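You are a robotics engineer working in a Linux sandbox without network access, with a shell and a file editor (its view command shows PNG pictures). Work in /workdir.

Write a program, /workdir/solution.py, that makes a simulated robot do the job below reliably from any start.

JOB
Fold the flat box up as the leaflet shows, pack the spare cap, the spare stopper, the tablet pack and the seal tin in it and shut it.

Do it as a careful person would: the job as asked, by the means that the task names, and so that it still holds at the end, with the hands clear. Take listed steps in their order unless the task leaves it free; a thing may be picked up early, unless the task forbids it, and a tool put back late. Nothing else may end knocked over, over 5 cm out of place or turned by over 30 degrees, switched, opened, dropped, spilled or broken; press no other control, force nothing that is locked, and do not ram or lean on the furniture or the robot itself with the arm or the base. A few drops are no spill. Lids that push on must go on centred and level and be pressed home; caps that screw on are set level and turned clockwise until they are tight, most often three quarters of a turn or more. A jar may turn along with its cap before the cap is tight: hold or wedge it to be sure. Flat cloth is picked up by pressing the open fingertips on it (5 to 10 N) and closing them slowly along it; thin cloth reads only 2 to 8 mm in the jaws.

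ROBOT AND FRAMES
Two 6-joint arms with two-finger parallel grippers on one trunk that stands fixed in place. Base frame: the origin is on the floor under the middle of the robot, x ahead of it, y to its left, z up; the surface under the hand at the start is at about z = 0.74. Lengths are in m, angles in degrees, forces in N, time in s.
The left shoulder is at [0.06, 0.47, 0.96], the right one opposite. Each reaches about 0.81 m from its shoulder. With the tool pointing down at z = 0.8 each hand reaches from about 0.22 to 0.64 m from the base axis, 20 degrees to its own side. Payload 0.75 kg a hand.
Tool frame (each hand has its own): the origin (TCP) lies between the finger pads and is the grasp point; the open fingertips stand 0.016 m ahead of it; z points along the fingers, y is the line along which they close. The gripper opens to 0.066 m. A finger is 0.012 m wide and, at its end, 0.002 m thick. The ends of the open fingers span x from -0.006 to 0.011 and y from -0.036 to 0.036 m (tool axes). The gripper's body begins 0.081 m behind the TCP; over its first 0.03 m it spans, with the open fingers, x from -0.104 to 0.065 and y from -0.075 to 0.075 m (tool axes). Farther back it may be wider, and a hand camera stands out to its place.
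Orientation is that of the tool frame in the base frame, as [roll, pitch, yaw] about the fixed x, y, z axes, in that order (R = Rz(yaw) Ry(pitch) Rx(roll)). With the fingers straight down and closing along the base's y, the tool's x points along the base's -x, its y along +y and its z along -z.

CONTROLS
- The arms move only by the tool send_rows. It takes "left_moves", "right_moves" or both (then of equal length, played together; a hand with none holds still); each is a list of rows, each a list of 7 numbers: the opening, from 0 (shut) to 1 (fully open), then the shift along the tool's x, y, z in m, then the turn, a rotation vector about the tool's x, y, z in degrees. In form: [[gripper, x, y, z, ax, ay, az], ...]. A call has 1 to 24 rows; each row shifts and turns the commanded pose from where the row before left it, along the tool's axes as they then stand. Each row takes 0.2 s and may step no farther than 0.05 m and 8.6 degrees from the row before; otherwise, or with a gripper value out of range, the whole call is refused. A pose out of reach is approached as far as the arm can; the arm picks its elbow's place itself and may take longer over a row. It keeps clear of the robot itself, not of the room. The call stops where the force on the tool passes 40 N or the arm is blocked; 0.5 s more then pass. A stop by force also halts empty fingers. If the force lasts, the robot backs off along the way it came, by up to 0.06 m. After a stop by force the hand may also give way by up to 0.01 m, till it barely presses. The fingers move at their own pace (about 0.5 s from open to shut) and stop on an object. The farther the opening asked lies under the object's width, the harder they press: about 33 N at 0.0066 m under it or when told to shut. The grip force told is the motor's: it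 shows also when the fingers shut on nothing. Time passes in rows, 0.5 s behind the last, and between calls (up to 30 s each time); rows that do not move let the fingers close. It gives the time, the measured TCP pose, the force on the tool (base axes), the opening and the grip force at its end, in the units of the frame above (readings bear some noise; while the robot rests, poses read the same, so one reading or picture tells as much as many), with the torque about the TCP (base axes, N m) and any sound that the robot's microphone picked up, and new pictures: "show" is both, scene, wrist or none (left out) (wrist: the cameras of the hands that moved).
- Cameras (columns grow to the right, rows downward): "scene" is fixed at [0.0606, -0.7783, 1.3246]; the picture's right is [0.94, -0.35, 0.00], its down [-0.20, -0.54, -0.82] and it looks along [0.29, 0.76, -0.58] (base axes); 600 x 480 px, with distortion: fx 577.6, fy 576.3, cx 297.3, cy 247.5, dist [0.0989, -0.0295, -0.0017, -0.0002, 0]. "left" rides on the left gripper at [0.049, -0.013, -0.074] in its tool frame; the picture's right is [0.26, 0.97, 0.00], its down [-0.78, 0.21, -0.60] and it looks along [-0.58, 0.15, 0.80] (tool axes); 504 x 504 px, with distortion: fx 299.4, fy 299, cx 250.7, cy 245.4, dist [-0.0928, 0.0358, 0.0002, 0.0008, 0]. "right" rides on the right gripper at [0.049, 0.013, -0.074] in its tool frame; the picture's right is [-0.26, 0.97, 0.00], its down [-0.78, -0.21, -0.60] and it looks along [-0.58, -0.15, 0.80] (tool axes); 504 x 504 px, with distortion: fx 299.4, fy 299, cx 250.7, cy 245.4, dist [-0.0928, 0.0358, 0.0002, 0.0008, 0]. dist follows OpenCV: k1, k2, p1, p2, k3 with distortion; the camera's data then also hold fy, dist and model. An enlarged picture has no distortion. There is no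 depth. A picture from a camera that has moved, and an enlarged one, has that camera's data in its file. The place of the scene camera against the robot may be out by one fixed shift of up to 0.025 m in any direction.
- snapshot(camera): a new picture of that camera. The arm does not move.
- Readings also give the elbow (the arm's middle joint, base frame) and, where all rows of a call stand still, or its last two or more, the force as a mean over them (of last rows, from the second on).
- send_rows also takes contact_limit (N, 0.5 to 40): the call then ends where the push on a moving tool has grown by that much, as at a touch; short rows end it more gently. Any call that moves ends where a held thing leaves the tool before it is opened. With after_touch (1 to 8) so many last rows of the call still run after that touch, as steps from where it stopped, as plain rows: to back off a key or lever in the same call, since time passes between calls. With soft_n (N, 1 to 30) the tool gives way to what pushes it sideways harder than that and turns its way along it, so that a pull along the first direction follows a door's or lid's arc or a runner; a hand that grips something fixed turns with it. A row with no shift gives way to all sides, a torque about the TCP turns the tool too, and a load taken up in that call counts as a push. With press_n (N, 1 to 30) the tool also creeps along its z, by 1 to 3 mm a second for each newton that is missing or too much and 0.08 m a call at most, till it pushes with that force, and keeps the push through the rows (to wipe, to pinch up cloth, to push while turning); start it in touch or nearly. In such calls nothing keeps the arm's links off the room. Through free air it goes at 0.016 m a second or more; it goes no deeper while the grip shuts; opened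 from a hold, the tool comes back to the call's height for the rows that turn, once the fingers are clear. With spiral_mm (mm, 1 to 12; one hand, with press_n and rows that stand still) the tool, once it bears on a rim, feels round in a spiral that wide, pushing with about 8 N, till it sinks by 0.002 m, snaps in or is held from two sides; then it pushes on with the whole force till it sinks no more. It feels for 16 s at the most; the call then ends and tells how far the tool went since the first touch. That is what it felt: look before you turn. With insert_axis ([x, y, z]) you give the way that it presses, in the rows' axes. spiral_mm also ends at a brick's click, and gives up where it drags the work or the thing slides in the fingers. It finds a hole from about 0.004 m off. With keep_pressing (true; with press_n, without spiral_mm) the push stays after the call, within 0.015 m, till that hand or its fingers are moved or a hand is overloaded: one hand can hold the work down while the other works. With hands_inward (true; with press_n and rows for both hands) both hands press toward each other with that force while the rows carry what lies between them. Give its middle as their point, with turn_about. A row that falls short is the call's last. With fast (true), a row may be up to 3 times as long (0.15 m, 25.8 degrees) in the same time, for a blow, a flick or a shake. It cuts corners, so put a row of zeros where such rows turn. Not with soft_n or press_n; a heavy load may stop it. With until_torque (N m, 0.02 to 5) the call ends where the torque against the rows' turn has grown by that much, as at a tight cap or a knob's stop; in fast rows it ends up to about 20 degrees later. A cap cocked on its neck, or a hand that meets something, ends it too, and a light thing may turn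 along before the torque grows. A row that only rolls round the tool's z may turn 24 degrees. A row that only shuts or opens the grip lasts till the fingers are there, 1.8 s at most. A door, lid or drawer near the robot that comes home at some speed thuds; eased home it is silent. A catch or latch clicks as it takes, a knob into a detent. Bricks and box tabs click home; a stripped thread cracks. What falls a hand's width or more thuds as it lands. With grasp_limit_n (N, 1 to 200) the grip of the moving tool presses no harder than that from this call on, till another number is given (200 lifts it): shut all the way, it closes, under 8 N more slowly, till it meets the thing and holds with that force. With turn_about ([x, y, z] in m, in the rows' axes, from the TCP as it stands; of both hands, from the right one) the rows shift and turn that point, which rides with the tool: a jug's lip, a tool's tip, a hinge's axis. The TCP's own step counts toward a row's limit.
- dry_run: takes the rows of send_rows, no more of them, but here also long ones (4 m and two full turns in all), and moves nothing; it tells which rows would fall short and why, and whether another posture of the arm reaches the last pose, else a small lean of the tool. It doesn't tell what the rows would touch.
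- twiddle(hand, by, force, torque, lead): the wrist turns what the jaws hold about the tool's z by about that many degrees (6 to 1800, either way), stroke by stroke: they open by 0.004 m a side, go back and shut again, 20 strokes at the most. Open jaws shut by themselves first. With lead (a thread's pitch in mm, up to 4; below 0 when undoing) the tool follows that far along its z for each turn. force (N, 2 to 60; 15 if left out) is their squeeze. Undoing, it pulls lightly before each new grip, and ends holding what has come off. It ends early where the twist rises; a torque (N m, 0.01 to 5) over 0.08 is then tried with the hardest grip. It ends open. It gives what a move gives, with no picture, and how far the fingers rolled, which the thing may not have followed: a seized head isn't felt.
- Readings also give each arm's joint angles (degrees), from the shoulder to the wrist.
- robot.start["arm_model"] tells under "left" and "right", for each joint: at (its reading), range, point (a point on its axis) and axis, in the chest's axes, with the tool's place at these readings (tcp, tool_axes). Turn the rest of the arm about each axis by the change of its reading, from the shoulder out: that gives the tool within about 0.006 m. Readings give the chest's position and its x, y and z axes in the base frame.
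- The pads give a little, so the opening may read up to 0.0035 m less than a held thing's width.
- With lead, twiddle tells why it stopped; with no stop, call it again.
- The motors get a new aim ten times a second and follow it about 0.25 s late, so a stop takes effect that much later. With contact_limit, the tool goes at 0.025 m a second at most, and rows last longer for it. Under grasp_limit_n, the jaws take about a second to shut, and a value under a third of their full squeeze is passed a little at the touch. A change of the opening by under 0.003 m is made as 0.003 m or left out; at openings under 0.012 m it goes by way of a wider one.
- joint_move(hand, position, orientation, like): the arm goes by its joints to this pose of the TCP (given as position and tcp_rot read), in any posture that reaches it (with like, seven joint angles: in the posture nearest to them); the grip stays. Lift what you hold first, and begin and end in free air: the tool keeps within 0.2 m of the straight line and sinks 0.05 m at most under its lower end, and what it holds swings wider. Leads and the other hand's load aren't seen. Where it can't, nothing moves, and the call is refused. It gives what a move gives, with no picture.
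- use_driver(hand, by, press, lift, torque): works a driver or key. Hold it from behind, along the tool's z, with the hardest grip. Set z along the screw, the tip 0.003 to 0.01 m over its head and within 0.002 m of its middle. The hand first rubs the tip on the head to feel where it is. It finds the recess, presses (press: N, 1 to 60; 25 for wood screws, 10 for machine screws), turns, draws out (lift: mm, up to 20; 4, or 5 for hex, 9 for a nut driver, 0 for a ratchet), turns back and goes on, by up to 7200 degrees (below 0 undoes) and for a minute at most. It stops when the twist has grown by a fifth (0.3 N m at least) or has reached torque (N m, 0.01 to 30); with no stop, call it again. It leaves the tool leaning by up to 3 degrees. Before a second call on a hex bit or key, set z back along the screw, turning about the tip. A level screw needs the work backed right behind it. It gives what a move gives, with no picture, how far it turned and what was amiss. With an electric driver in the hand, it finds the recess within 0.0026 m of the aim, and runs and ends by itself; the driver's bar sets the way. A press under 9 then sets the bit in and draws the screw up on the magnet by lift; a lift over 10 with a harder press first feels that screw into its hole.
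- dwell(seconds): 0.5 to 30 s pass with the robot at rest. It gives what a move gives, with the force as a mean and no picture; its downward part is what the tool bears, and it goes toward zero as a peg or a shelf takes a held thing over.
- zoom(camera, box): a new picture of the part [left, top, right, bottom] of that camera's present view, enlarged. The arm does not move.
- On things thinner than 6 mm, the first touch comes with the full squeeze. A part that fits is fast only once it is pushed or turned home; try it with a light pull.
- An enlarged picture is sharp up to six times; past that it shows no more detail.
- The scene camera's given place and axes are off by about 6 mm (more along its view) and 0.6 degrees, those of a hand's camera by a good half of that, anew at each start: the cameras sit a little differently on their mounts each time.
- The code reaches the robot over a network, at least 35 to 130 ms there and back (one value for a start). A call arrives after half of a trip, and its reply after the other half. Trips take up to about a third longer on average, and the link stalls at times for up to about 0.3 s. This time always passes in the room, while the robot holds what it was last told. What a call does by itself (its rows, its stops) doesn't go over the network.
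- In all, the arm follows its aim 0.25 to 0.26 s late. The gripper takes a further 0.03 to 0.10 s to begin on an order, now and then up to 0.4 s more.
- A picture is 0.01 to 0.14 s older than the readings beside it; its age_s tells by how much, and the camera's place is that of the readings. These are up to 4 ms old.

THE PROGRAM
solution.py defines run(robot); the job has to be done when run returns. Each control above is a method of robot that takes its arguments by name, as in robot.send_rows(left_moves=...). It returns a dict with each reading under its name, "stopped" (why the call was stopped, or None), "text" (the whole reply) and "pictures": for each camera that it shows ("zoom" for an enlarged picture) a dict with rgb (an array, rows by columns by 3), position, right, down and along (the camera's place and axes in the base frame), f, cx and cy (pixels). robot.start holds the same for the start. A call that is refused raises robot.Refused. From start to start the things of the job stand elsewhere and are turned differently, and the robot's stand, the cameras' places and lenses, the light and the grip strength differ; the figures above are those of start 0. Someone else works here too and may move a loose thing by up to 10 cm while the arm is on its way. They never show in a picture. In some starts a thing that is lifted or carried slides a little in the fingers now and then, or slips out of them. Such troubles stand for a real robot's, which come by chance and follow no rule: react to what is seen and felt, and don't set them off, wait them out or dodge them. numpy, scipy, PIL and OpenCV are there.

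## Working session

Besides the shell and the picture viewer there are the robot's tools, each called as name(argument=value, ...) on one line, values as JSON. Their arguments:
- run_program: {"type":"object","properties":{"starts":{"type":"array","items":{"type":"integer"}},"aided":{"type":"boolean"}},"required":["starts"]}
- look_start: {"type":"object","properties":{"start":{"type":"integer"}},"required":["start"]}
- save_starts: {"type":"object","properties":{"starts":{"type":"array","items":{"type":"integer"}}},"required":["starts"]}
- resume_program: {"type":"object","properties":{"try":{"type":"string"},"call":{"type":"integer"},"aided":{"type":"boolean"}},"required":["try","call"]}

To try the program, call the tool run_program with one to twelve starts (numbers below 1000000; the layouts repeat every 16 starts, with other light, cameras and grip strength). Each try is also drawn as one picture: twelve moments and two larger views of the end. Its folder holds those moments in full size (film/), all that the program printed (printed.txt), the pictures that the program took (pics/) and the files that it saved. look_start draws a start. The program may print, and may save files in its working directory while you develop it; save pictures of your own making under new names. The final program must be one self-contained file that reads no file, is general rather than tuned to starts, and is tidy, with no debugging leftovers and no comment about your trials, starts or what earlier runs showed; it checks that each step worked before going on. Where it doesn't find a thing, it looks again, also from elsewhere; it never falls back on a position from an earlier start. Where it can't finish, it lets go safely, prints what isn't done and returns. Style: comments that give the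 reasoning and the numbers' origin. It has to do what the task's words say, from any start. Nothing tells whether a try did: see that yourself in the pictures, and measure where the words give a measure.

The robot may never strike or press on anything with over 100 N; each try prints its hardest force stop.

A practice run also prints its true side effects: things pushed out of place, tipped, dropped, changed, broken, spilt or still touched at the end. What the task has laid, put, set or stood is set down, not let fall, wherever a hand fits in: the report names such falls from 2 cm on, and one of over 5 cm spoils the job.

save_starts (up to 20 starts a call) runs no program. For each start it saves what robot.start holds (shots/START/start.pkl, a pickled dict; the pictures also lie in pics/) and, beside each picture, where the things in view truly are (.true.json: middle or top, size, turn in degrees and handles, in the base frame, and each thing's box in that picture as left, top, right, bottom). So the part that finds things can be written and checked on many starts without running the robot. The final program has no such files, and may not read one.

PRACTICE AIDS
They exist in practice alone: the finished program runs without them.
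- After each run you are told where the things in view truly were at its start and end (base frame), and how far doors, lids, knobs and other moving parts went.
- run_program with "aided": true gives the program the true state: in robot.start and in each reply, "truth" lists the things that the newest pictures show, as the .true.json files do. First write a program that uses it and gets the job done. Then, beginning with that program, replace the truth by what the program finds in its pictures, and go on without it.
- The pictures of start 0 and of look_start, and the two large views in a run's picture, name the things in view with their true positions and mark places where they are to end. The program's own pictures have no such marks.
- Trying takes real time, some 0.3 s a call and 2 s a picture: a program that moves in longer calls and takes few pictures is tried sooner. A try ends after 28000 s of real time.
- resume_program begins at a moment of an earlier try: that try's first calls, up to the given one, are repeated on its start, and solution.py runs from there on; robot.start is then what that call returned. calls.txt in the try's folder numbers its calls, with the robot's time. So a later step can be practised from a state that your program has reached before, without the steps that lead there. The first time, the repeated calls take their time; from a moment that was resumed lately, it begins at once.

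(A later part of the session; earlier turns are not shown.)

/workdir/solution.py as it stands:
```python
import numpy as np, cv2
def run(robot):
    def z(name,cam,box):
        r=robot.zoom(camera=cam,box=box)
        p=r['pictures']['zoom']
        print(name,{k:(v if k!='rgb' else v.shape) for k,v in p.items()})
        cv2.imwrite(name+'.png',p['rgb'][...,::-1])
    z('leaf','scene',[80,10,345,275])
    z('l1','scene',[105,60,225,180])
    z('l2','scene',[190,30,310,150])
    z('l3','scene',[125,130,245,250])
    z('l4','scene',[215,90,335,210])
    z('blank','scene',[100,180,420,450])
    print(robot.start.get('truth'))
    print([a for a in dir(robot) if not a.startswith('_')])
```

run_program(starts=[13], aided=true)

```text
start 13: the program ran to its end; ended at 1 s after 6 calls; force stops 0; side effects: none; picture: runs/002_start13/film.png
truly, at the start (base frame, m): flat box middle [0.341, 0.115, 0.741], turned -168.0 degrees; spare cap middle [0.33, 0.317, 0.752], turned -31.0 degrees; flat box inside top [0.342, 0.113, 0.743], turned -168.0 degrees; spare stopper middle [0.517, 0.333, 0.753], turned 110.0 degrees; tablet pack middle [0.292, -0.293, 0.75], turned 172.0 degrees; seal tin middle [0.445, -0.245, 0.749], turned -119.0 degrees; flat box right lid wing middle [0.278, -0.091, 0.741], turned to 0.0 degrees (shut 90.0, open 0.0); flat box right back ear middle [0.25, -0.001, 0.741], turned to 0.0 degrees (shut 90.0, open 0.0); flat box lid middle [0.379, -0.068, 0.741], turned to 0.0 degrees (shut 90.0, open 0.0); flat box back wall middle [0.361, 0.021, 0.741], turned to -0.0 degrees (shut 90.0, open 0.0); flat box lid flap middle [0.396, -0.152, 0.741], turned to 0.0 degrees (shut 90.0, open 0.0); flat box left front ear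 middle [0.432, 0.233, 0.741], turned to -0.0 degrees (shut 90.0, open 0.0); flat box right side middle [0.23, 0.092, 0.741], turned to 0.0 degrees (shut 90.0, open 0.0); flat box inner wall middle [0.312, 0.257, 0.741], turned to 0.0 degrees (shut 90.0, open 0.0); flat box left lid wing middle [0.481, -0.049, 0.741], turned to 0.0 degrees (shut 90.0, open 0.0); flat box wall top middle [0.317, 0.233, 0.741], turned to -0.0 degrees (shut 90.0, open 0.0)
truly, at the end (base frame, m): flat box middle [0.341, 0.115, 0.741], turned -168.0 degrees; spare cap middle [0.33, 0.317, 0.752], turned -31.0 degrees; flat box inside top [0.342, 0.113, 0.743], turned -168.0 degrees; spare stopper middle [0.517, 0.333, 0.753], turned 110.0 degrees; tablet pack middle [0.292, -0.293, 0.75], turned 172.0 degrees; seal tin middle [0.445, -0.245, 0.749], turned -119.0 degrees; flat box right lid wing middle [0.278, -0.091, 0.741], turned to 0.0 degrees (shut 90.0, open 0.0); flat box right back ear middle [0.25, -0.001, 0.741], turned to 0.0 degrees (shut 90.0, open 0.0); flat box lid middle [0.379, -0.068, 0.741], turned to 0.0 degrees (shut 90.0, open 0.0); flat box back wall middle [0.361, 0.021, 0.741], turned to -0.0 degrees (shut 90.0, open 0.0); flat box lid flap middle [0.396, -0.152, 0.741], turned to 0.0 degrees (shut 90.0, open 0.0); flat box left front ear middle [0.432, 0.233, 0.741], turned to -0.0 degrees (shut 90.0, open 0.0); flat box right side middle [0.23, 0.092, 0.741], turned to 0.0 degrees (shut 90.0, open 0.0); flat box inner wall middle [0.312, 0.257, 0.741], turned to 0.0 degrees (shut 90.0, open 0.0); flat box wall top middle [0.317, 0.233, 0.741], turned to -0.0 degrees (shut 90.0, open 0.0); flat box left lid wing middle [0.481, -0.049, 0.741], turned to 0.0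 degrees (shut 90.0, open 0.0)
truly, parts that move: flat box right lid wing turns from 90 (shut) to 0 (open) degrees: 0 at the start, 0 to 0 on the way, 0 at the end; flat box right back ear turns from 90 (shut) to 0 (open) degrees: 0 at the start, 0 to 0 on the way, 0 at the end; flat box lid turns from 90 (shut) to 0 (open) degrees: 0 at the start, 0 to 0 on the way, 0 at the end; flat box back wall turns from 90 (shut) to 0 (open) degrees: -0 at the start, -0 to -0 on the way, -0 at the end; flat box lid flap turns from 90 (shut) to 0 (open) degrees: 0 at the start, 0 to 0 on the way, 0 at the end; flat box left front ear turns from 90 (shut) to 0 (open) degrees: -0 at the start, -0 to -0 on the way, -0 at the end; flat box right side turns from 90 (shut) to 0 (open) degrees: 0 at the start, 0 to 0 on the way, 0 at the end; flat box inner wall turns from 90 (shut) to 0 (open) degrees: 0 at the start, 0 to 0 on the way, 0 at the end
yaw': -168.0}, {'name': 'spare stopper', 'centre': [0.517, 0.333, 0.753], 'size': [0.039, 0.039, 0.026], 'yaw': 110.0, 'tilt': 0, 'foot_top_z': [0.74, 0.766]}, {'name': 'tablet pack', 'centre': [0.292, -0.293, 0.75], 'size': [0.075, 0.042, 0.02], 'yaw': 172.0, 'tilt': 0, 'foot_top_z': [0.74, 0.76]}, {'name': 'seal tin', 'centre': [0.445, -0.245, 0.749], 'size': [0.05, 0.05, 0.019], 'yaw': -119.0, 'tilt': 0, 'foot_top_z': [0.74, 0.759]}, {'name': 'flat box right lid wing', 'centre': [0.278, -0.091, 0.741], 'handles': [[0.27, -0.103, 0.741]], 'moves': 'turns', 'axis': [-0.2, 0.98, 0.0], 'pivot': [0.294, -0.085, 0.741], 'now': 0.0, 'shut_open': [90.0, 0.0]}, {'name': 'flat box right back ear', 'centre': [0.25, -0.001, 0.741], 'handles': [[0.258, -0.018, 0.741]], 'moves': 'turns', 'axis': [-0.98, -0.2, 0.0], 'pivot': [0.244, 0.022, 0.741], 'now':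 0.0, 'shut_open': [90.0, 0.0]}, {'name': 'flat box lid', 'centre': [0.379, -0.068, 0.741], 'moves': 'turns', 'axis': [-0.98, -0.2, 0.0], 'pivot': [0.365, 0.0, 0.741], 'now': 0.0, 'shut_open': [90.0, 0.0]}, {'name': 'flat box back wall', 'centre': [0.361, 0.021, 0.741], 'moves': 'turns', 'axis': [-0.98, -0.2, 0.0], 'pivot': [0.356, 0.042, 0.741], 'now': -0.0, 'shut_open': [90.0, 0.0]}, {'name': 'flat box lid flap', 'centre': [0.396, -0.152, 0.741], 'handles': [[0.398, -0.162, 0.741]], 'moves': 'turns', 'axis': [-0.98, -0.2, 0.0], 'pivot': [0.393, -0.135, 0.741], 'now': 0.0, 'shut_open': [90.0, 0.0]}, {'name': 'flat box left front ear', 'centre': [0.432, 0.233, 0.741], 'handles': [[0.419, 0.252, 0.741]], 'moves': 'turns', 'axis': [0.98, 0.2, 0.0], 'pivot': [0.438, 0.207, 0.741], 'now': -0.0, 'shut_open': [90.0, 0.0]}, {'name': 'flat box right side', 'centre': [0.23, 0.092, 0.741], 'moves': 'turns', 'axis': [-0.2, 0.98, 0.0], 'pivot': [0.252, 0.096, 0.741], 'now': 0.0, 'shut_open': [90.0, 0.0]}, {'name': 'flat box inner wall', 'centre': [0.312, 0.257, 0.741], 'handles': [[0.309, 0.27, 0.741]], 'moves': 'turns', 'axis': [0.98, 0.2, 0.0], 'pivot': [0.316, 0.236, 0.741], 'now': 0.0, 'shut_open': [90.0, 0.0]}, {'name': 'flat box left lid wing', 'centre': [0.481, -0.049, 0.741], 'handles': [[0.493, -0.057, 0.741]], 'moves': 'turns', 'axis': [0.2, -0.98, 0.0], 'pivot': [0.464, -0.05, 0.741], 'now': 0.0, 'shut_open': [90.0, 0.0]}, {'name': 'flat box wall top', 'centre': [0.317, 0.233, 0.741], 'moves': 'turns', 'axis': [0.98, 0.2, 0.0], 'pivot': [0.318, 0.229, 0.741], 'now': -0.0, 'shut_open': [90.0, 0.0]}]
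['Refused', 'start']
```

```bash
cd /workdir && ls -R runs/002_start13; head -c 2500 runs/002_start13/printed.txt; cat runs/002_start13/calls.txt
```

```text
runs/002_start13:
blank.png
calls.txt
film
film.png
l1.png
l2.png
l3.png
l4.png
leaf.png
pics
printed.txt
solution.py

runs/002_start13/film:
00_0s.png
01_0s.png
02_0s.png
03_0s.png
04_0s.png
05_0s.png
06_1s.png
07_1s.png
08_1s.png
09_1s.png
10_1s.png
11_1s.png

runs/002_start13/pics:
000_left.json
000_left.png
000_right.json
000_right.png
000_scene.json
000_scene.png
001_zoom.json
001_zoom.png
002_zoom.json
002_zoom.png
003_zoom.json
003_zoom.png
004_zoom.json
004_zoom.png
005_zoom.json
005_zoom.png
006_zoom.json
006_zoom.png
leaf {'position': array([-0.1625,  0.4697,  1.402 ]), 'right': array([-0.6488, -0.761 ,  0.    ]), 'down': array([-0.4871,  0.4153, -0.7683]), 'along': array([ 0.5847, -0.4985, -0.6401]), 'f': 1106.2, 'cx': 452.6, 'cy': 428.2, 'age_s': 0.122, 'rgb': (479, 600, 3)}
l1 {'position': array([-0.1625,  0.4697,  1.402 ]), 'right': array([-0.6488, -0.761 ,  0.    ]), 'down': array([-0.4871,  0.4153, -0.7683]), 'along': array([ 0.5847, -0.4985, -0.6401]), 'f': 2433.8, 'cx': 826.5, 'cy': 747.3, 'age_s': 0.112, 'rgb': (479, 600, 3)}
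l2 {'position': array([-0.1625,  0.4697,  1.402 ]), 'right': array([-0.6488, -0.761 ,  0.    ]), 'down': array([-0.4871,  0.4153, -0.7683]), 'along': array([ 0.5847, -0.4985, -0.6401]), 'f': 2454.0, 'cx': 490.6, 'cy': 872.6, 'age_s': 0.102, 'rgb': (479, 600, 3)}
l3 {'position': array([-0.1625,  0.4697,  1.402 ]), 'right': array([-0.6488, -0.761 ,  0.    ]), 'down': array([-0.4871,  0.4153, -0.7683]), 'along': array([ 0.5847, -0.4985, -0.6401]), 'f': 2417.2, 'cx': 745.5, 'cy': 468.2, 'age_s': 0.125, 'rgb': (479, 600, 3)}
l4 {'position': array([-0.1625,  0.4697,  1.402 ]), 'right': array([-0.6488, -0.761 ,  0.    ]), 'down': array([-0.4871,  0.4153, -0.7683]), 'along': array([ 0.5847, -0.4985, -0.6401]), 'f': 2430.5, 'cx': 389.2, 'cy': 629.3, 'age_s': 0.115, 'rgb': (479, 600, 3)}
blank {'position': array([-0.1625,  0.4697,  1.402 ]), 'right': array([-0.6488, -0.761 ,  0.    ]), 'down': array([-0.4871,  0.4153, -0.7683]), 'along': array([ 0.5847, -0.4985, -0.6401]), 'f': 1077.7, 'cx': 365.0, 'cy': 120.2, 'age_s': 0.106, 'rgb': (479, 600, 3)}
[{'name': 'flat box', 'centre': [0.341, 0.115, 0.741], 'size': [0.183, 0.148, 0.003], 'yaw': -168.0, 'tilt': 0, 'foot_top_z': [0.74, 0.743]}, {'name': 'spare cap', 'centre': [0.33, 0.317, 0.752], 'size': [0.05, 0.05, 0.024], 'yaw': -31.0, 'tilt': 0, 'foot_top_z': [0.74, 0.764]}, {'name': 'flat box inside', 'top': [0.342, 0.113, 0.743], 'size': [0.156, 0.111], 'yaw': -168.0}, {'name': 'spare stopper', 'centre': [0.517, 0.333, 0.753], 'size': [0.039, 0.039, 0.026], 'yaw': 110.0, 'tilt': 0, 'foot_top_z': [0.74, 0.766]}, {'name': 'tablet pack', 'centre': [0.292, -0.293, 0.75], 'size': [0.075, 0.042, 0.02], 'yaw': 172.0, 'tilt': 0, 'foot_top_z': [0.74, 0.76]}, {'name': 'seal tin', 'centre': [0.445, -0.245, 0.749], 'size': [0.05, 0.05, 0.019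], 'yaw': -119.0, 'tilt': 0, 'foot_top_z': [0.74, 0.759]}, {'name': 'flat box right lid wing', 'centre': [0.278, -0.091, 0.741], 'handles': [[0.27, -0.103, 0.741]], 'moves'1 0.1 s zoom
2 0.2 s zoom
3 0.2 s zoom
4 0.3 s zoom
5 0.4 s zoom
6 0.5 s zoom
```

View /workdir/runs/002_start13/leaf.png

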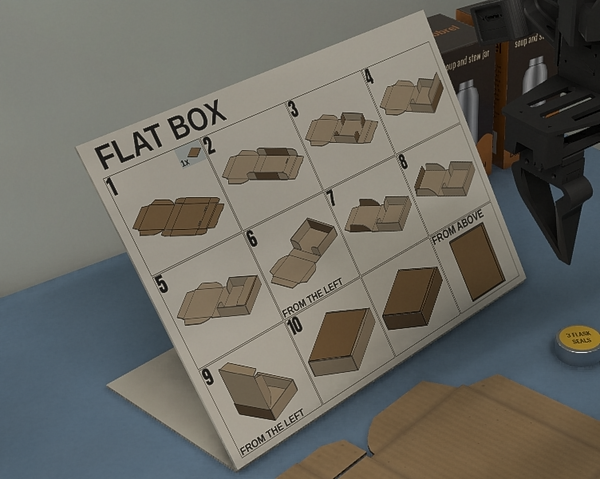

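View /workdir/runs/002_start13/film.png

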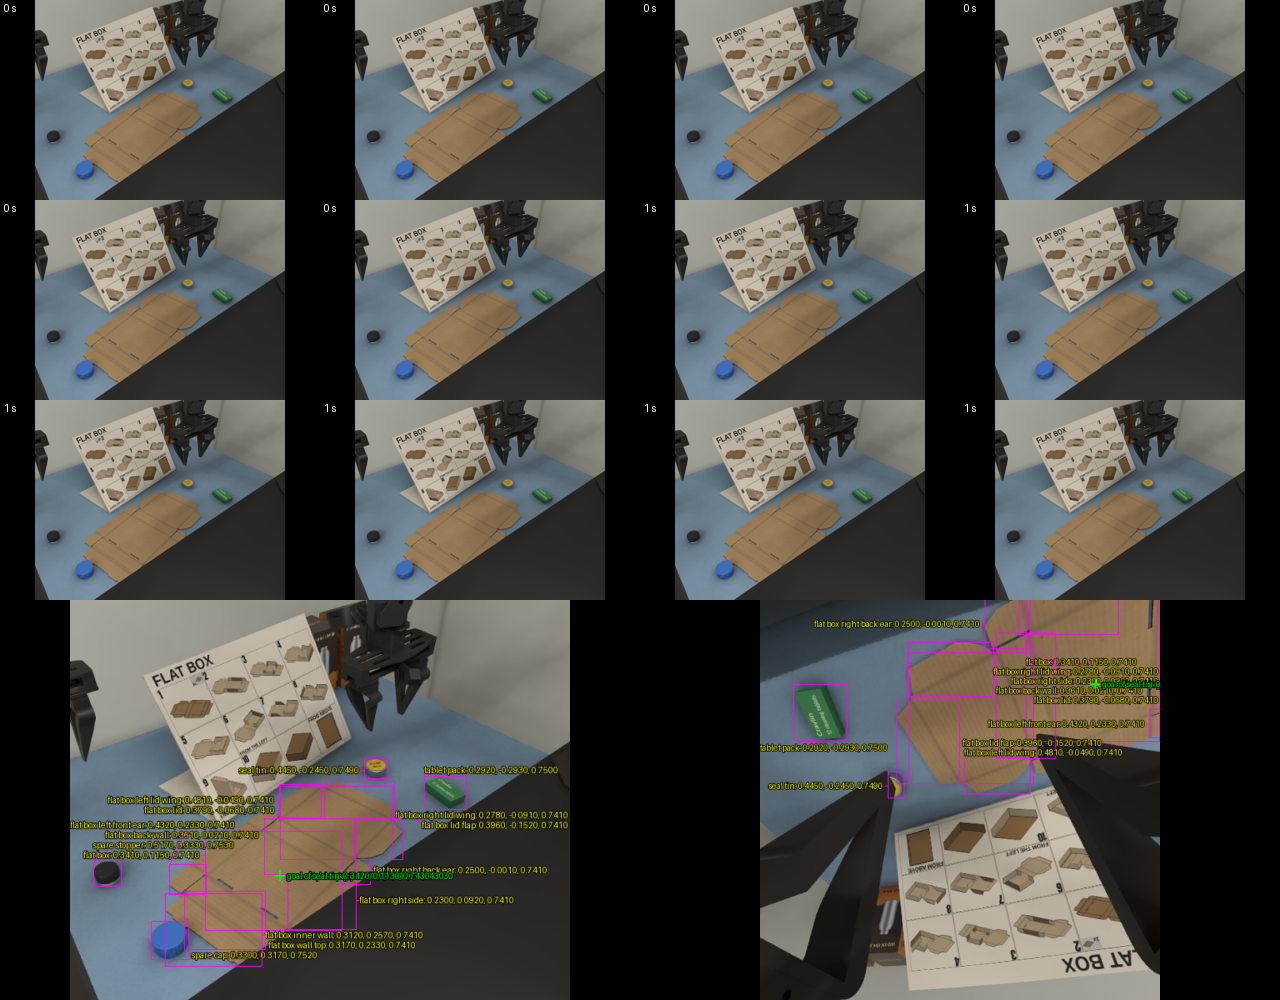

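```bash
cd /workdir && python3 -c "
import cv2,numpy as np,json
d='runs/002_start13/'
L=json.load(open(d+'pics/001_zoom.json'))
src=np.float32([[76,146],[423,11],[526,280],[237,471]])
W,H=1600,1200
dst=np.float32([[0,0],[W,0],[W,H],[0,H]])
Hm=cv2.getPerspectiveTransform(src,dst)
K=lambda j:np.array([[j['f'],0,j['cx']],[0,j['f'],j['cy']],[0,0,1]])
out=cv2.warpPerspective(cv2.imread(d+'pics/001_zoom.png'),Hm,(W,H),flags=cv2.INTER_CUBIC)
for i in range(2,6):
    j=json.load(open(d+f'pics/00{i}_zoom.json'));im=cv2.imread(d+f'pics/00{i}_zoom.png')
    M=Hm@K(L)@np.linalg.inv(K(j))
    w=cv2.warpPerspective(im,M,(W,H),flags=cv2.INTER_CUBIC);m=cv2.warpPerspective(np.ones(im.shape[:2],np.uint8),M,(W,H))
    m=cv2.erode(m,np.ones((9,9)))
    out[m>0]=w[m>0]
cv2.imwrite('/tmp/leaf.png',cv2.convertScaleAbs(out,alpha=1.4))
"
```

```text
(no output)
```

View /tmp/leaf.png

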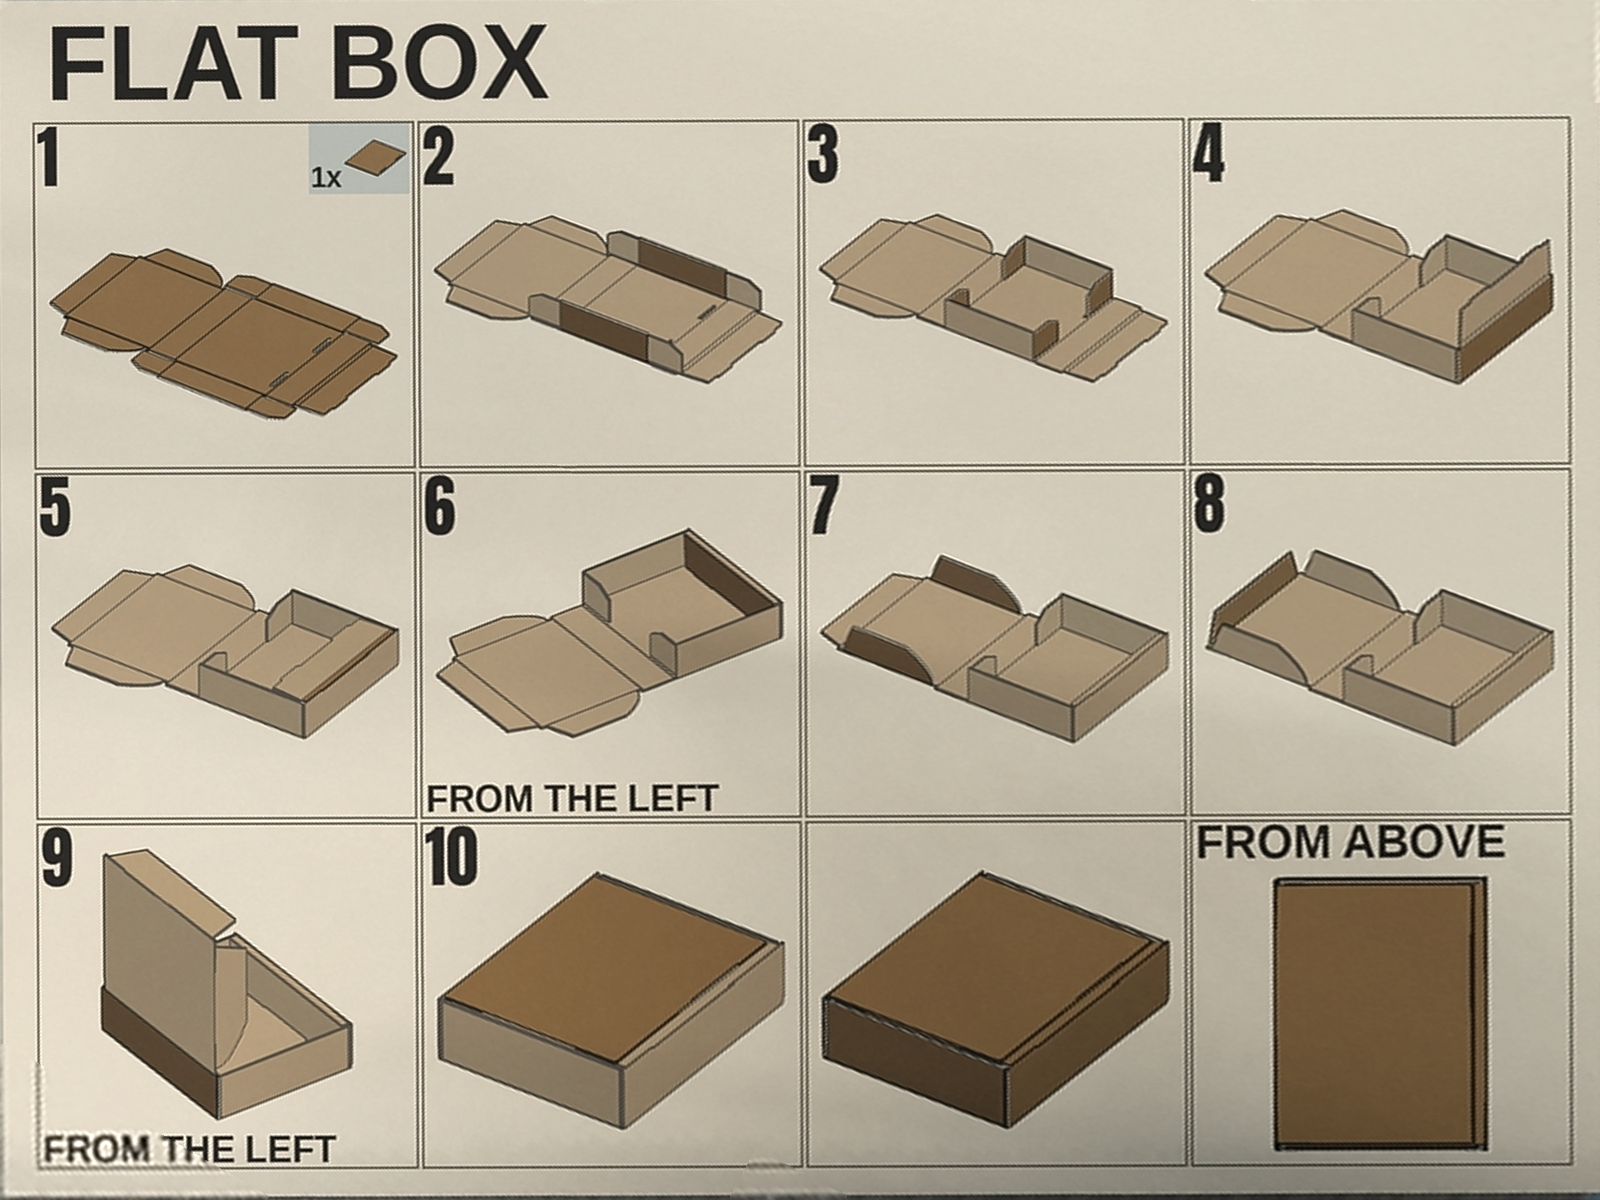

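View /workdir/runs/002_start13/blank.png

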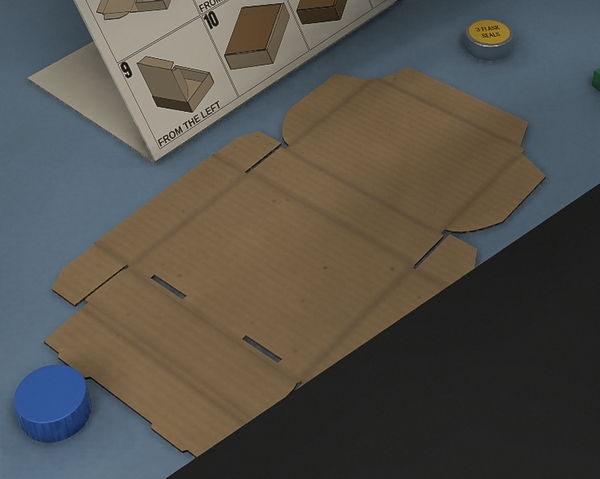

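```bash
mkdir -p /workdir/dev && cd /workdir
cat > dev/lib0.py <<'EOF'
import numpy as np, cv2, pickle, json
from scipy.spatial.transform import Rotation as Rot
def rpy(a): return Rot.from_euler('xyz',a,degrees=True).as_matrix()
def rv(a): return Rot.from_rotvec(a,degrees=True).as_matrix()
DOWN=np.diag([-1.,1,-1])
class Bot:
    def __init__(s,robot):
        s.r=robot; s.last=robot.start; s.log=[]
        s.p={h:np.array(s.last[h+'_position']) for h in('left','right')}
        s.R={h:rpy(s.last[h+'_tcp_rot']) for h in('left','right')}
        s.g={h:1. for h in('left','right')}
    def rows(s,h,p,R,g,n):
        p0,R0=s.p[h],s.R[h]; w=Rot.from_matrix(R0.T@R).as_rotvec(degrees=True)/n
        out=[];Rc=R0.copy()
        for i in range(n):
            out.append([g]+list(Rc.T@(p-p0)/n)+list(w)); Rc=Rc@rv(w)
        s.p[h],s.R[h],s.g[h]=np.array(p,float),R,g
        return [[float(x) for x in r] for r in out]
    def go(s,step=.04,n=1,show=None,**k):
        T={h:k.pop(h) for h in('left','right') if h in k}
        for h,(p,R,g) in T.items():
            n=max(n,int(np.ceil(np.linalg.norm(np.array(p)-s.p[h])/step)),int(np.ceil(np.degrees(Rot.from_matrix(s.R[h].T@R).magnitude())/8)))
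        rows={h+'_moves':s.rows(h,np.array(p,float),R,g,n) for h,(p,R,g) in T.items()}
        for i in range(0,n,24):
            kk=dict(k)
            if show and i+24>=n: kk['show']=show
            s.last=s.r.send_rows(**{a:b[i:i+24] for a,b in rows.items()},**kk)
        for h in T: s.rep(h)
        return s.last
    def rep(s,h):
        r=s.last
        e=np.array(r[h+'_position'])-s.p[h]; a=Rot.from_matrix(rpy(r[h+'_tcp_rot'])@s.R[h].T).as_rotvec(degrees=True)
        print(r['clock'],h,'cmd',s.p[h].round(4),'err',(e*1000).round(1),'rot',a.round(1),'F',r[h+'_contact_force'],'w',r[h+'_width'],r['stopped'])
EOF
cat dev/lib0.py > solution.py; cat >> solution.py <<'EOF'
def run(robot):
    b=Bot(robot)
    for i in range(3): b.go(right=(b.p['right'],b.R['right'],1))
    print(b.last['text'])
    b.go(left=([.3,.35,1.05],DOWN,1),right=([.3,-.05,1.0],rv([0,25,0])@DOWN,1),show='both')
    print(b.last['text'])
    b.go(right=([.33,-.1,1.0],rv([0,35,0])@DOWN,0),show='both')
    b.go(right=([.33,.05,.95],rv([0,35,0])@DOWN,0),show='both')
    b.go(right=([.40,-.1,.9],DOWN,0))
    for d in ([.01,0,0],[.01,0,0],[-.01,0,0],[-.01,0,0],[0,.01,0],[0,.01,0],[0,-.01,0],[0,-.01,0],[0,0,.01],[0,0,.01],[0,0,-.01],[0,0,-.01],[0,0,-.002],[0,0,-.002],[0,0,.002],[0,0,.002],[0,0,.002],[0,0,.002]):
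        b.go(right=(b.p['right']+d,DOWN,0))
    b.go(right=([.45,-.32,.9],DOWN,0))
    b.go(right=([.55,-.22,.8],DOWN,0))
    for z in np.arange(.775,.73,-.003):
        b.go(right=([.55,-.22,z],DOWN,0))
    r=robot.snapshot(camera='scene')
    print(r.keys(), r['text'])
    b.go(right=([.55,-.22,.8],DOWN,0))
    r=robot.dry_run(right_moves=[[0,0,0,-.5,0,0,0],[0,0,0,-.5,0,0,0]])
    print(r)
EOF
```

```text
(no output)
```

run_program(starts=[14], aided=true)

```text
start 14: the program ran to its end; ended at 39 s after 46 calls; force stops 0; side effects: none; picture: runs/003_start14/film.png
truly, at the start (base frame, m): flat box middle [0.32, 0.095, 0.741], turned 179.0 degrees; spare cap middle [0.437, 0.374, 0.752], turned -96.0 degrees; flat box inside top [0.32, 0.093, 0.743], turned 179.0 degrees; spare stopper middle [0.349, 0.306, 0.753], turned 18.0 degrees; tablet pack middle [0.481, -0.312, 0.75], turned 36.0 degrees; seal tin middle [0.369, -0.273, 0.749], turned 58.0 degrees; flat box front wall middle [0.322, 0.191, 0.741], turned to -0.0 degrees (shut 90.0, open 0.0); flat box wall top middle [0.322, 0.216, 0.741], turned to -0.0 degrees (shut 90.0, open 0.0); flat box inner wall middle [0.323, 0.24, 0.741], turned to 0.0 degrees (shut 90.0, open 0.0); flat box left front ear middle [0.435, 0.191, 0.741], turned to -0.0 degrees (shut 90.0, open 0.0); flat box left side middle [0.433, 0.093, 0.741], turned to 0.0 degrees (shut 90.0, open 0.0); flat box right front ear middle [0.209, 0.195, 0.741], turned to -0.0 degrees (shut 90.0, open 0.0); flat box lid middle [0.317, -0.091, 0.741], turned to 0.0 degrees (shut 90.0, open 0.0); flat box left lid wing middle [0.42, -0.096, 0.741], turned to 0.0 degrees (shut 90.0, open 0.0); flat box back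 wall middle [0.319, -0.001, 0.741], turned to -0.0 degrees (shut 90.0, open 0.0); flat box lid flap middle [0.316, -0.177, 0.741], turned to 0.0 degrees (shut 90.0, open 0.0)
truly, at the end (base frame, m): flat box middle [0.32, 0.095, 0.741], turned 179.0 degrees; spare cap middle [0.437, 0.374, 0.752], turned -96.0 degrees; flat box inside top [0.32, 0.093, 0.743], turned 179.0 degrees; spare stopper middle [0.349, 0.306, 0.753], turned 18.0 degrees; tablet pack middle [0.481, -0.312, 0.75], turned 36.0 degrees; seal tin middle [0.369, -0.273, 0.749], turned 58.0 degrees; flat box left lid wing middle [0.42, -0.096, 0.741], turned to 0.0 degrees (shut 90.0, open 0.0); flat box lid flap middle [0.316, -0.177, 0.741], turned to 0.0 degrees (shut 90.0, open 0.0); box leaflet middle [0.738, -0.056, 0.873], turned -83.0 degrees; food jar box middle [0.84, -0.44, 0.83], turned -88.0 degrees; flat box lid middle [0.317, -0.091, 0.741], turned to 0.0 degrees (shut 90.0, open 0.0); flat box inner wall middle [0.323, 0.24, 0.741], turned to 0.0 degrees (shut 90.0, open 0.0); flat box left back ear middle [0.431, -0.002, 0.741], turned to 0.0 degrees (shut 90.0, open 0.0); flat box wall top middle [0.322, 0.216, 0.741], turned to -0.0 degrees (shut 90.0, open 0.0); flat box front wall middle [0.322, 0.191, 0.741], turned to -0.0 degrees (shut 90.0, open 0.0); flat box right front ear middle [0.209, 0.195, 0.741], turned to -0.0 degrees (shut 90.0, open 0.0)
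truly, parts that move: flat box front wall turns from 90 (shut) to 0 (open) degrees: -0 at the start, -0 to -0 on the way, -0 at the end; flat box wall top turns from 90 (shut) to 0 (open) degrees: -0 at the start, -0 to -0 on the way, -0 at the end; flat box inner wall turns from 90 (shut) to 0 (open) degrees: 0 at the start, 0 to 0 on the way, 0 at the end; flat box left front ear turns from 90 (shut) to 0 (open) degrees: -0 at the start, -0 to -0 on the way, -0 at the end; flat box left side turns from 90 (shut) to 0 (open) degrees: 0 at the start, 0 to 0 on the way, 0 at the end; flat box right front ear turns from 90 (shut) to 0 (open) degrees: -0 at the start, -0 to -0 on the way, -0 at the end; flat box lid turns from 90 (shut) to 0 (open) degrees: 0 at the start, 0 to 0 on the way, 0 at the end; flat box left lid wing turns from 90 (shut) to 0 (open) degrees: 0 at the start, 0 to 0 on the way, 0 at the end
.0, 'tilt': 0, 'foot_top_z': [0.74, 0.764]}, {'name': 'flat box inside', 'top': [0.32, 0.093, 0.743], 'size': [0.156, 0.111], 'yaw': 179.0}, {'name': 'spare stopper', 'centre': [0.349, 0.306, 0.753], 'size': [0.039, 0.039, 0.026], 'yaw': 18.0, 'tilt': 0, 'foot_top_z': [0.74, 0.766]}, {'name': 'tablet pack', 'centre': [0.481, -0.312, 0.75], 'size': [0.075, 0.042, 0.02], 'yaw': 36.0, 'tilt': 0, 'foot_top_z': [0.74, 0.76]}, {'name': 'seal tin', 'centre': [0.369, -0.273, 0.749], 'size': [0.05, 0.05, 0.019], 'yaw': 58.0, 'tilt': 0, 'foot_top_z': [0.74, 0.759]}, {'name': 'flat box left lid wing', 'centre': [0.42, -0.096, 0.741], 'handles': [[0.431, -0.106, 0.741]], 'moves': 'turns', 'axis': [-0.02, -1.0, 0.0], 'pivot': [0.404, -0.093, 0.741], 'now': 0.0, 'shut_open': [90.0, 0.0]}, {'name': 'flat box lid flap', 'centre': [0.316, -0.177, 0.741], 'handles': [[0.315, -0.187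, 0.741]], 'moves': 'turns', 'axis': [-1.0, 0.02, 0.0], 'pivot': [0.316, -0.16, 0.741], 'now': 0.0, 'shut_open': [90.0, 0.0]}, {'name': 'box leaflet', 'centre': [0.738, -0.056, 0.873], 'size': [0.42, 0.193, 0.265], 'yaw': -83.0, 'tilt': 0, 'foot_top_z': [0.74, 1.005]}, {'name': 'food jar box', 'centre': [0.84, -0.44, 0.83], 'size': [0.096, 0.1, 0.18], 'yaw': -88.0, 'tilt': 0, 'foot_top_z': [0.74, 0.92]}, {'name': 'flat box lid', 'centre': [0.317, -0.091, 0.741], 'moves': 'turns', 'axis': [-1.0, 0.02, 0.0], 'pivot': [0.318, -0.022, 0.741], 'now': 0.0, 'shut_open': [90.0, 0.0]}, {'name': 'flat box inner wall', 'centre': [0.323, 0.24, 0.741], 'handles': [[0.323, 0.253, 0.741]], 'moves': 'turns', 'axis': [1.0, -0.02, 0.0], 'pivot': [0.322, 0.219, 0.741], 'now': 0.0, 'shut_open': [90.0, 0.0]}, {'name': 'flat box wall top', 'centre': [0.322, 0.216, 0.741], 'moves': 'turns', 'axis': [1.0, -0.02, 0.0], 'pivot': [0.322, 0.212, 0.741], 'now': -0.0, 'shut_open': [90.0, 0.0]}, {'name': 'flat box front wall', 'centre': [0.322, 0.191, 0.741], 'moves': 'turns', 'axis': [1.0, -0.02, 0.0], 'pivot': [0.321, 0.169, 0.741], 'now': -0.0, 'shut_open': [90.0, 0.0]}, {'name': 'flat box right front ear', 'centre': [0.209, 0.195, 0.741], 'handles': [[0.214, 0.215, 0.741]], 'moves': 'turns', 'axis': [1.0, -0.02, 0.0], 'pivot': [0.208, 0.168, 0.741], 'now': -0.0, 'shut_open': [90.0, 0.0]}, {'name': 'flat box left front ear', 'centre': [0.435, 0.191, 0.741], 'handles': [[0.426, 0.212, 0.741]], 'moves': 'turns', 'axis': [1.0, -0.02, 0.0], 'pivot': [0.435, 0.164, 0.741], 'now': -0.0, 'shut_open': [90.0, 0.0]}], 'pictures': {}}
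```

```bash
cd /workdir && cut -c1-220 runs/003_start14/printed.txt | grep -v "elbow\|chest\|torque\|finger_force"; ls runs/003_start14/pics
```

```text
0.8 right cmd [ 0.3406 -0.0888  1.0282] err [0. 0. 0.] rot [-0.1 -0.   0. ] F [0.7, 0.1, 0.2] w 0.0661 None
1.5 right cmd [ 0.3406 -0.0888  1.0282] err [0. 0. 0.] rot [-0.1 -0.   0. ] F [0.1, -0.3, 0.1] w 0.0661 None
2.3 right cmd [ 0.3406 -0.0888  1.0282] err [0. 0. 0.] rot [-0.1 -0.   0. ] F [0.0, 1.1, -0.2] w 0.0661 None
clock: 2.3
left_position: [0.3639, 0.2034, 0.9784]
left_tcp_rot: [179.4, -0.7, 179.8]
left_contact_force: [-1.6, 0.8, 0.1]
left_mean force: [-0.76, 0.8, -0.57]
left_width: 0.0661
left_joint angles: [41.2, 10.8, 0.0, 91.8, 0.0, 78.4, 41.0]
right_position: [0.3406, -0.0888, 1.0282]
right_tcp_rot: [-179.2, -0.7, -179.9]
right_contact_force: [0.0, 1.1, -0.2]
right_mean force: [-0.11, -0.15, -0.03]
right_width: 0.0661
right_joint angles: [53.6, 24.3, 0.0, 62.1, 0.1, 94.7, 53.4]
right joints allow a turn about the tool's z of: [120.0, -220.0]
3.9 left cmd [0.3  0.35 1.05] err [ 2.1 -1.3 -0.4] rot [-0.5 -0.4  0.3] F [6.1, -2.4, 2.0] w 0.0661 None
3.9 right cmd [ 0.3  -0.05  1.  ] err [-1.9 -1.7  2.4] rot [ 0.  -0.3  0.4] F [-10.0, -12.1, -4.2] w 0.0661 None
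clock: 3.9
left_position: [0.3021, 0.3487, 1.0496]
left_tcp_rot: [-179.5, 0.4, -179.7]
left_contact_force: [6.1, -2.4, 2.0]
left_width: 0.0661
left_joint angles: [26.4, -17.0, 0.0, 109.9, 0.3, 86.6, 26.6]
right_position: [0.2981, -0.0517, 1.0024]
right_tcp_rot: [180.0, -24.7, -179.6]
right_contact_force: [-10.0, -12.1, -4.2]
right_width: 0.0661
right_joint angles: [52.5, 37.2, 0.0, 48.9, 20.4, 108.6, 56.1]
left joints allow a turn about the tool's z of: [200.0, -140.0]
right joints allow a turn about the tool's z of: [110.0, -230.0]
5.4 right cmd [ 0.33 -0.1   1.  ] err [2.3 1.5 5.5] rot [ 0.6 -0.8 -0.3] F [-2.5, -3.0, 0.8] w 0.0 None
6.4 right cmd [0.33 0.05 0.95] err [ -1.1 -84.8  30.7] rot [ 0.9 -0.8 -0.4] F [-9.6, -7.1, -4.0] w 0.0 None
8.1 right cmd [ 0.4 -0.1  0.9] err [  0.  -86.9  22.4] rot [ 0.1  1.  -0.2] F [9.9, 7.8, -0.6] w 0.0 None
8.9 right cmd [ 0.41 -0.1   0.9 ] err [ -3.2 -87.6  28.7] rot [ 0.6  0.3 -0.1] F [-7.5, -5.7, -1.5] w 0.0 None
9.7 right cmd [ 0.42 -0.1   0.9 ] err [ -2.9 -89.   29.4] rot [ 0.6  0.2 -0.1] F [-8.3, -6.3, -1.9] w 0.0 None
10.4 right cmd [ 0.41 -0.1   0.9 ] err [  0.5 -88.5  23.8] rot [ 0.1  0.9 -0. ] F [9.8, 7.9, -0.2] w 0.0 None
11.2 right cmd [ 0.4 -0.1  0.9] err [ -0.8 -88.4  23.3] rot [-0.   0.9  0.1] F [8.1, 7.6, -0.2] w 0.0 None
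12.0 right cmd [ 0.4  -0.09  0.9 ] err [ -3.2 -90.7  27.9] rot [0.3 0.6 0.1] F [-5.5, -5.2, -3.9] w 0.0 None
12.7 right cmd [ 0.4  -0.08  0.9 ] err [ -2.3 -90.6  31.4] rot [0.6 0.2 0.1] F [-7.3, -7.0, -2.7] w 0.0 None
13.5 right cmd [ 0.4  -0.09  0.9 ] err [ -1.6 -87.3  25.7] rot [ 0.2  0.7 -0.1] F [7.8, 7.0, -0.1] w 0.0 None
14.4 right cmd [ 0.4 -0.1  0.9] err [ -0.9 -88.3  24.4] rot [ 0.   0.9 -0.1] F [9.4, 7.2, 0.4] w 0.0 None
15.1 right cmd [ 0.4  -0.1   0.91] err [ -3.  -90.8  20.2] rot [-0.3  1.1  0. ] F [-0.1, -0.6, -5.7] w 0.0 None
15.9 right cmd [ 0.4  -0.1   0.92] err [ -2.8 -91.   18.3] rot [-0.4  1.1  0. ] F [0.9, -0.2, -5.2] w 0.0 None
16.7 right cmd [ 0.4  -0.1   0.91] err [ -0.4 -88.7  28.7] rot [ 0.3  0.3 -0. ] F [6.6, 5.7, 1.2] w 0.0 None
17.4 right cmd [ 0.4 -0.1  0.9] err [  0.3 -87.8  34.1] rot [ 0.7 -0.2  0. ] F [2.9, 3.0, 2.9] w 0.0 None
18.2 right cmd [ 0.4   -0.1    0.898] err [  0.3 -87.9  34.9] rot [ 0.8 -0.3  0. ] F [2.0, 2.6, 3.5] w 0.0 None
19.0 right cmd [ 0.4   -0.1    0.896] err [  0.6 -87.7  35.1] rot [ 0.8 -0.3  0. ] F [0.3, -1.3, 2.5] w 0.0 None
19.8 right cmd [ 0.4   -0.1    0.898] err [  0.6 -87.7  33. ] rot [ 0.8 -0.3  0. ] F [0.6, 0.7, 2.0] w 0.0 None
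20.5 right cmd [ 0.4 -0.1  0.9] err [  0.5 -87.9  30.9] rot [ 0.8 -0.3  0. ] F [-0.5, -1.7, 0.0] w 0.0 None
21.3 right cmd [ 0.4   -0.1    0.902] err [ -0.7 -88.9  28.6] rot [ 0.5  0.1 -0. ] F [-5.6, -4.5, -1.7] w 0.0 None
22.1 right cmd [ 0.4   -0.1    0.904] err [ -1.5 -89.4  26.9] rot [ 0.3  0.3 -0. ] F [-3.5, -3.0, -1.8] w 0.0 None
23.8 right cmd [ 0.45 -0.32  0.9 ] err [ -2.1 -87.5  25. ] rot [ 0.7  0.7 -0.2] F [10.4, 2.5, 0.1] w 0.0 None
25.4 right cmd [ 0.55 -0.22  0.8 ] err [ -3.8 -85.8  28.9] rot [0.8 0.3 0.1] F [-11.4, -4.1, 0.2] w 0.0 None
26.2 right cmd [ 0.55  -0.22   0.775] err [  0.5 -84.6  32.9] rot [ 0.9 -0.1  0. ] F [-2.1, -1.0, 1.9] w 0.0 None
26.9 right cmd [ 0.55  -0.22   0.772] err [  1.4 -84.8  33.8] rot [ 1.  -0.3  0. ] F [1.5, 0.4, 3.4] w 0.0 None
27.7 right cmd [ 0.55  -0.22   0.769] err [  1.8 -84.4  33.4] rot [ 1.  -0.3  0. ] F [2.3, 1.7, 2.0] w 0.0 None
28.5 right cmd [ 0.55  -0.22   0.766] err [  1.4 -84.7  33.6] rot [ 1.  -0.2  0. ] F [0.5, 1.1, 2.7] w 0.0 None
29.3 right cmd [ 0.55  -0.22   0.763] err [  1.9 -84.4  32.6] rot [ 1.  -0.3  0. ] F [0.7, 0.2, 2.3] w 0.0 None
30.0 right cmd [ 0.55 -0.22  0.76] err [  2.1 -84.5  32.6] rot [ 1.  -0.3  0. ] F [1.5, 0.2, 3.1] w 0.0 None
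30.8 right cmd [ 0.55  -0.22   0.757] err [  1.1 -84.5  33. ] rot [ 1.  -0.3  0. ] F [3.7, 0.6, 3.7] w 0.0 None
31.6 right cmd [ 0.55  -0.22   0.754] err [  0.9 -84.6  33.1] rot [ 1.  -0.3  0. ] F [1.5, 0.3, 3.6] w 0.0 None
32.3 right cmd [ 0.55  -0.22   0.751] err [  0.5 -85.   33.2] rot [ 0.9 -0.1  0. ] F [-1.1, 1.0, 3.9] w 0.0 None
33.1 right cmd [ 0.55  -0.22   0.748] err [  1.2 -84.6  33.1] rot [ 1.  -0.3  0. ] F [0.4, -0.3, 3.5] w 0.0 None
33.9 right cmd [ 0.55  -0.22   0.745] err [  0.8 -84.9  32.2] rot [ 0.9 -0.1  0. ] F [-1.6, -1.3, 3.4] w 0.0 None
34.6 right cmd [ 0.55  -0.22   0.742] err [  1.3 -84.5  33.2] rot [ 1.  -0.3 -0.1] F [2.0, -0.4, 3.1] w 0.0 None
35.4 right cmd [ 0.55  -0.22   0.739] err [  0.8 -84.8  33.2] rot [ 1.  -0.3 -0.1] F [2.2, 0.8, 2.5] w 0.0 None
36.2 right cmd [ 0.55  -0.22   0.736] err [  0.  -84.9  32.4] rot [ 0.9 -0.1  0. ] F [-1.3, 0.0, 3.5] w 0.0 None
37.0 right cmd [ 0.55  -0.22   0.733] err [ -0.4 -85.5  30.4] rot [ 0.9  0.1 -0. ] F [-3.3, -1.4, 2.6] w 0.0 None
37.7 right cmd [ 0.55 -0.22  0.73] err [ -0.9 -85.7  30.3] rot [ 0.8  0.2 -0. ] F [-6.6, -2.2, 3.0] w 0.0 None
dict_keys(['stopped', 'text', 'taken', 'truth', 'pictures']) taken
38.8 right cmd [ 0.55 -0.22  0.8 ] err [ -4.5 -88.3  15.7] rot [ 0.3  1.7 -0.1] F [-1.6, 0.9, -4.0] w 0.0 None
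{'stopped': None, 'text': 'right hand would fall short: row 1, 2 (row 1: the arm is stretched; short by 0.247 m and 0.0 degrees; no clear posture reaches the last pose from here)', 'right hand would fall short': 'row 1, 
000_left.json
000_left.png
000_right.json
000_right.png
000_scene.json
000_scene.png
004_left.json
004_left.png
004_right.json
004_right.png
004_scene.json
004_scene.png
005_right.json
005_right.png
005_scene.json
005_scene.png
006_right.json
006_right.png
006_scene.json
006_scene.png
049_scene.json
049_scene.png
```

```bash
cd /workdir && cat > dev/mont.py <<'EOF'
import sys,cv2,numpy as np
# usage: mont.py out cols height files...
out,cols,h=sys.argv[1],int(sys.argv[2]),int(sys.argv[3])
ims=[]
for f in sys.argv[4:]:
    im=cv2.imread(f); im=cv2.resize(im,(int(im.shape[1]*h/im.shape[0]),h),interpolation=cv2.INTER_AREA if h<im.shape[0] else cv2.INTER_CUBIC)
    cv2.putText(im,f.split('/')[-1][:-4],(3,14),0,.5,(0,255,255),1); ims.append(im)
rows=[np.hstack(ims[i:i+cols]) for i in range(0,len(ims),cols)]
W=max(r.shape[1] for r in rows)
cv2.imwrite(out,np.vstack([np.pad(r,((0,0),(0,W-r.shape[1]),(0,0))) for r in rows]))
EOF
d=runs/003_start14/pics; python3 dev/mont.py /tmp/a.png 3 480 $d/004_{left,right,scene}.png $d/005_right.png $d/006_right.png $d/049_scene.png
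```

```text
(no output)
```

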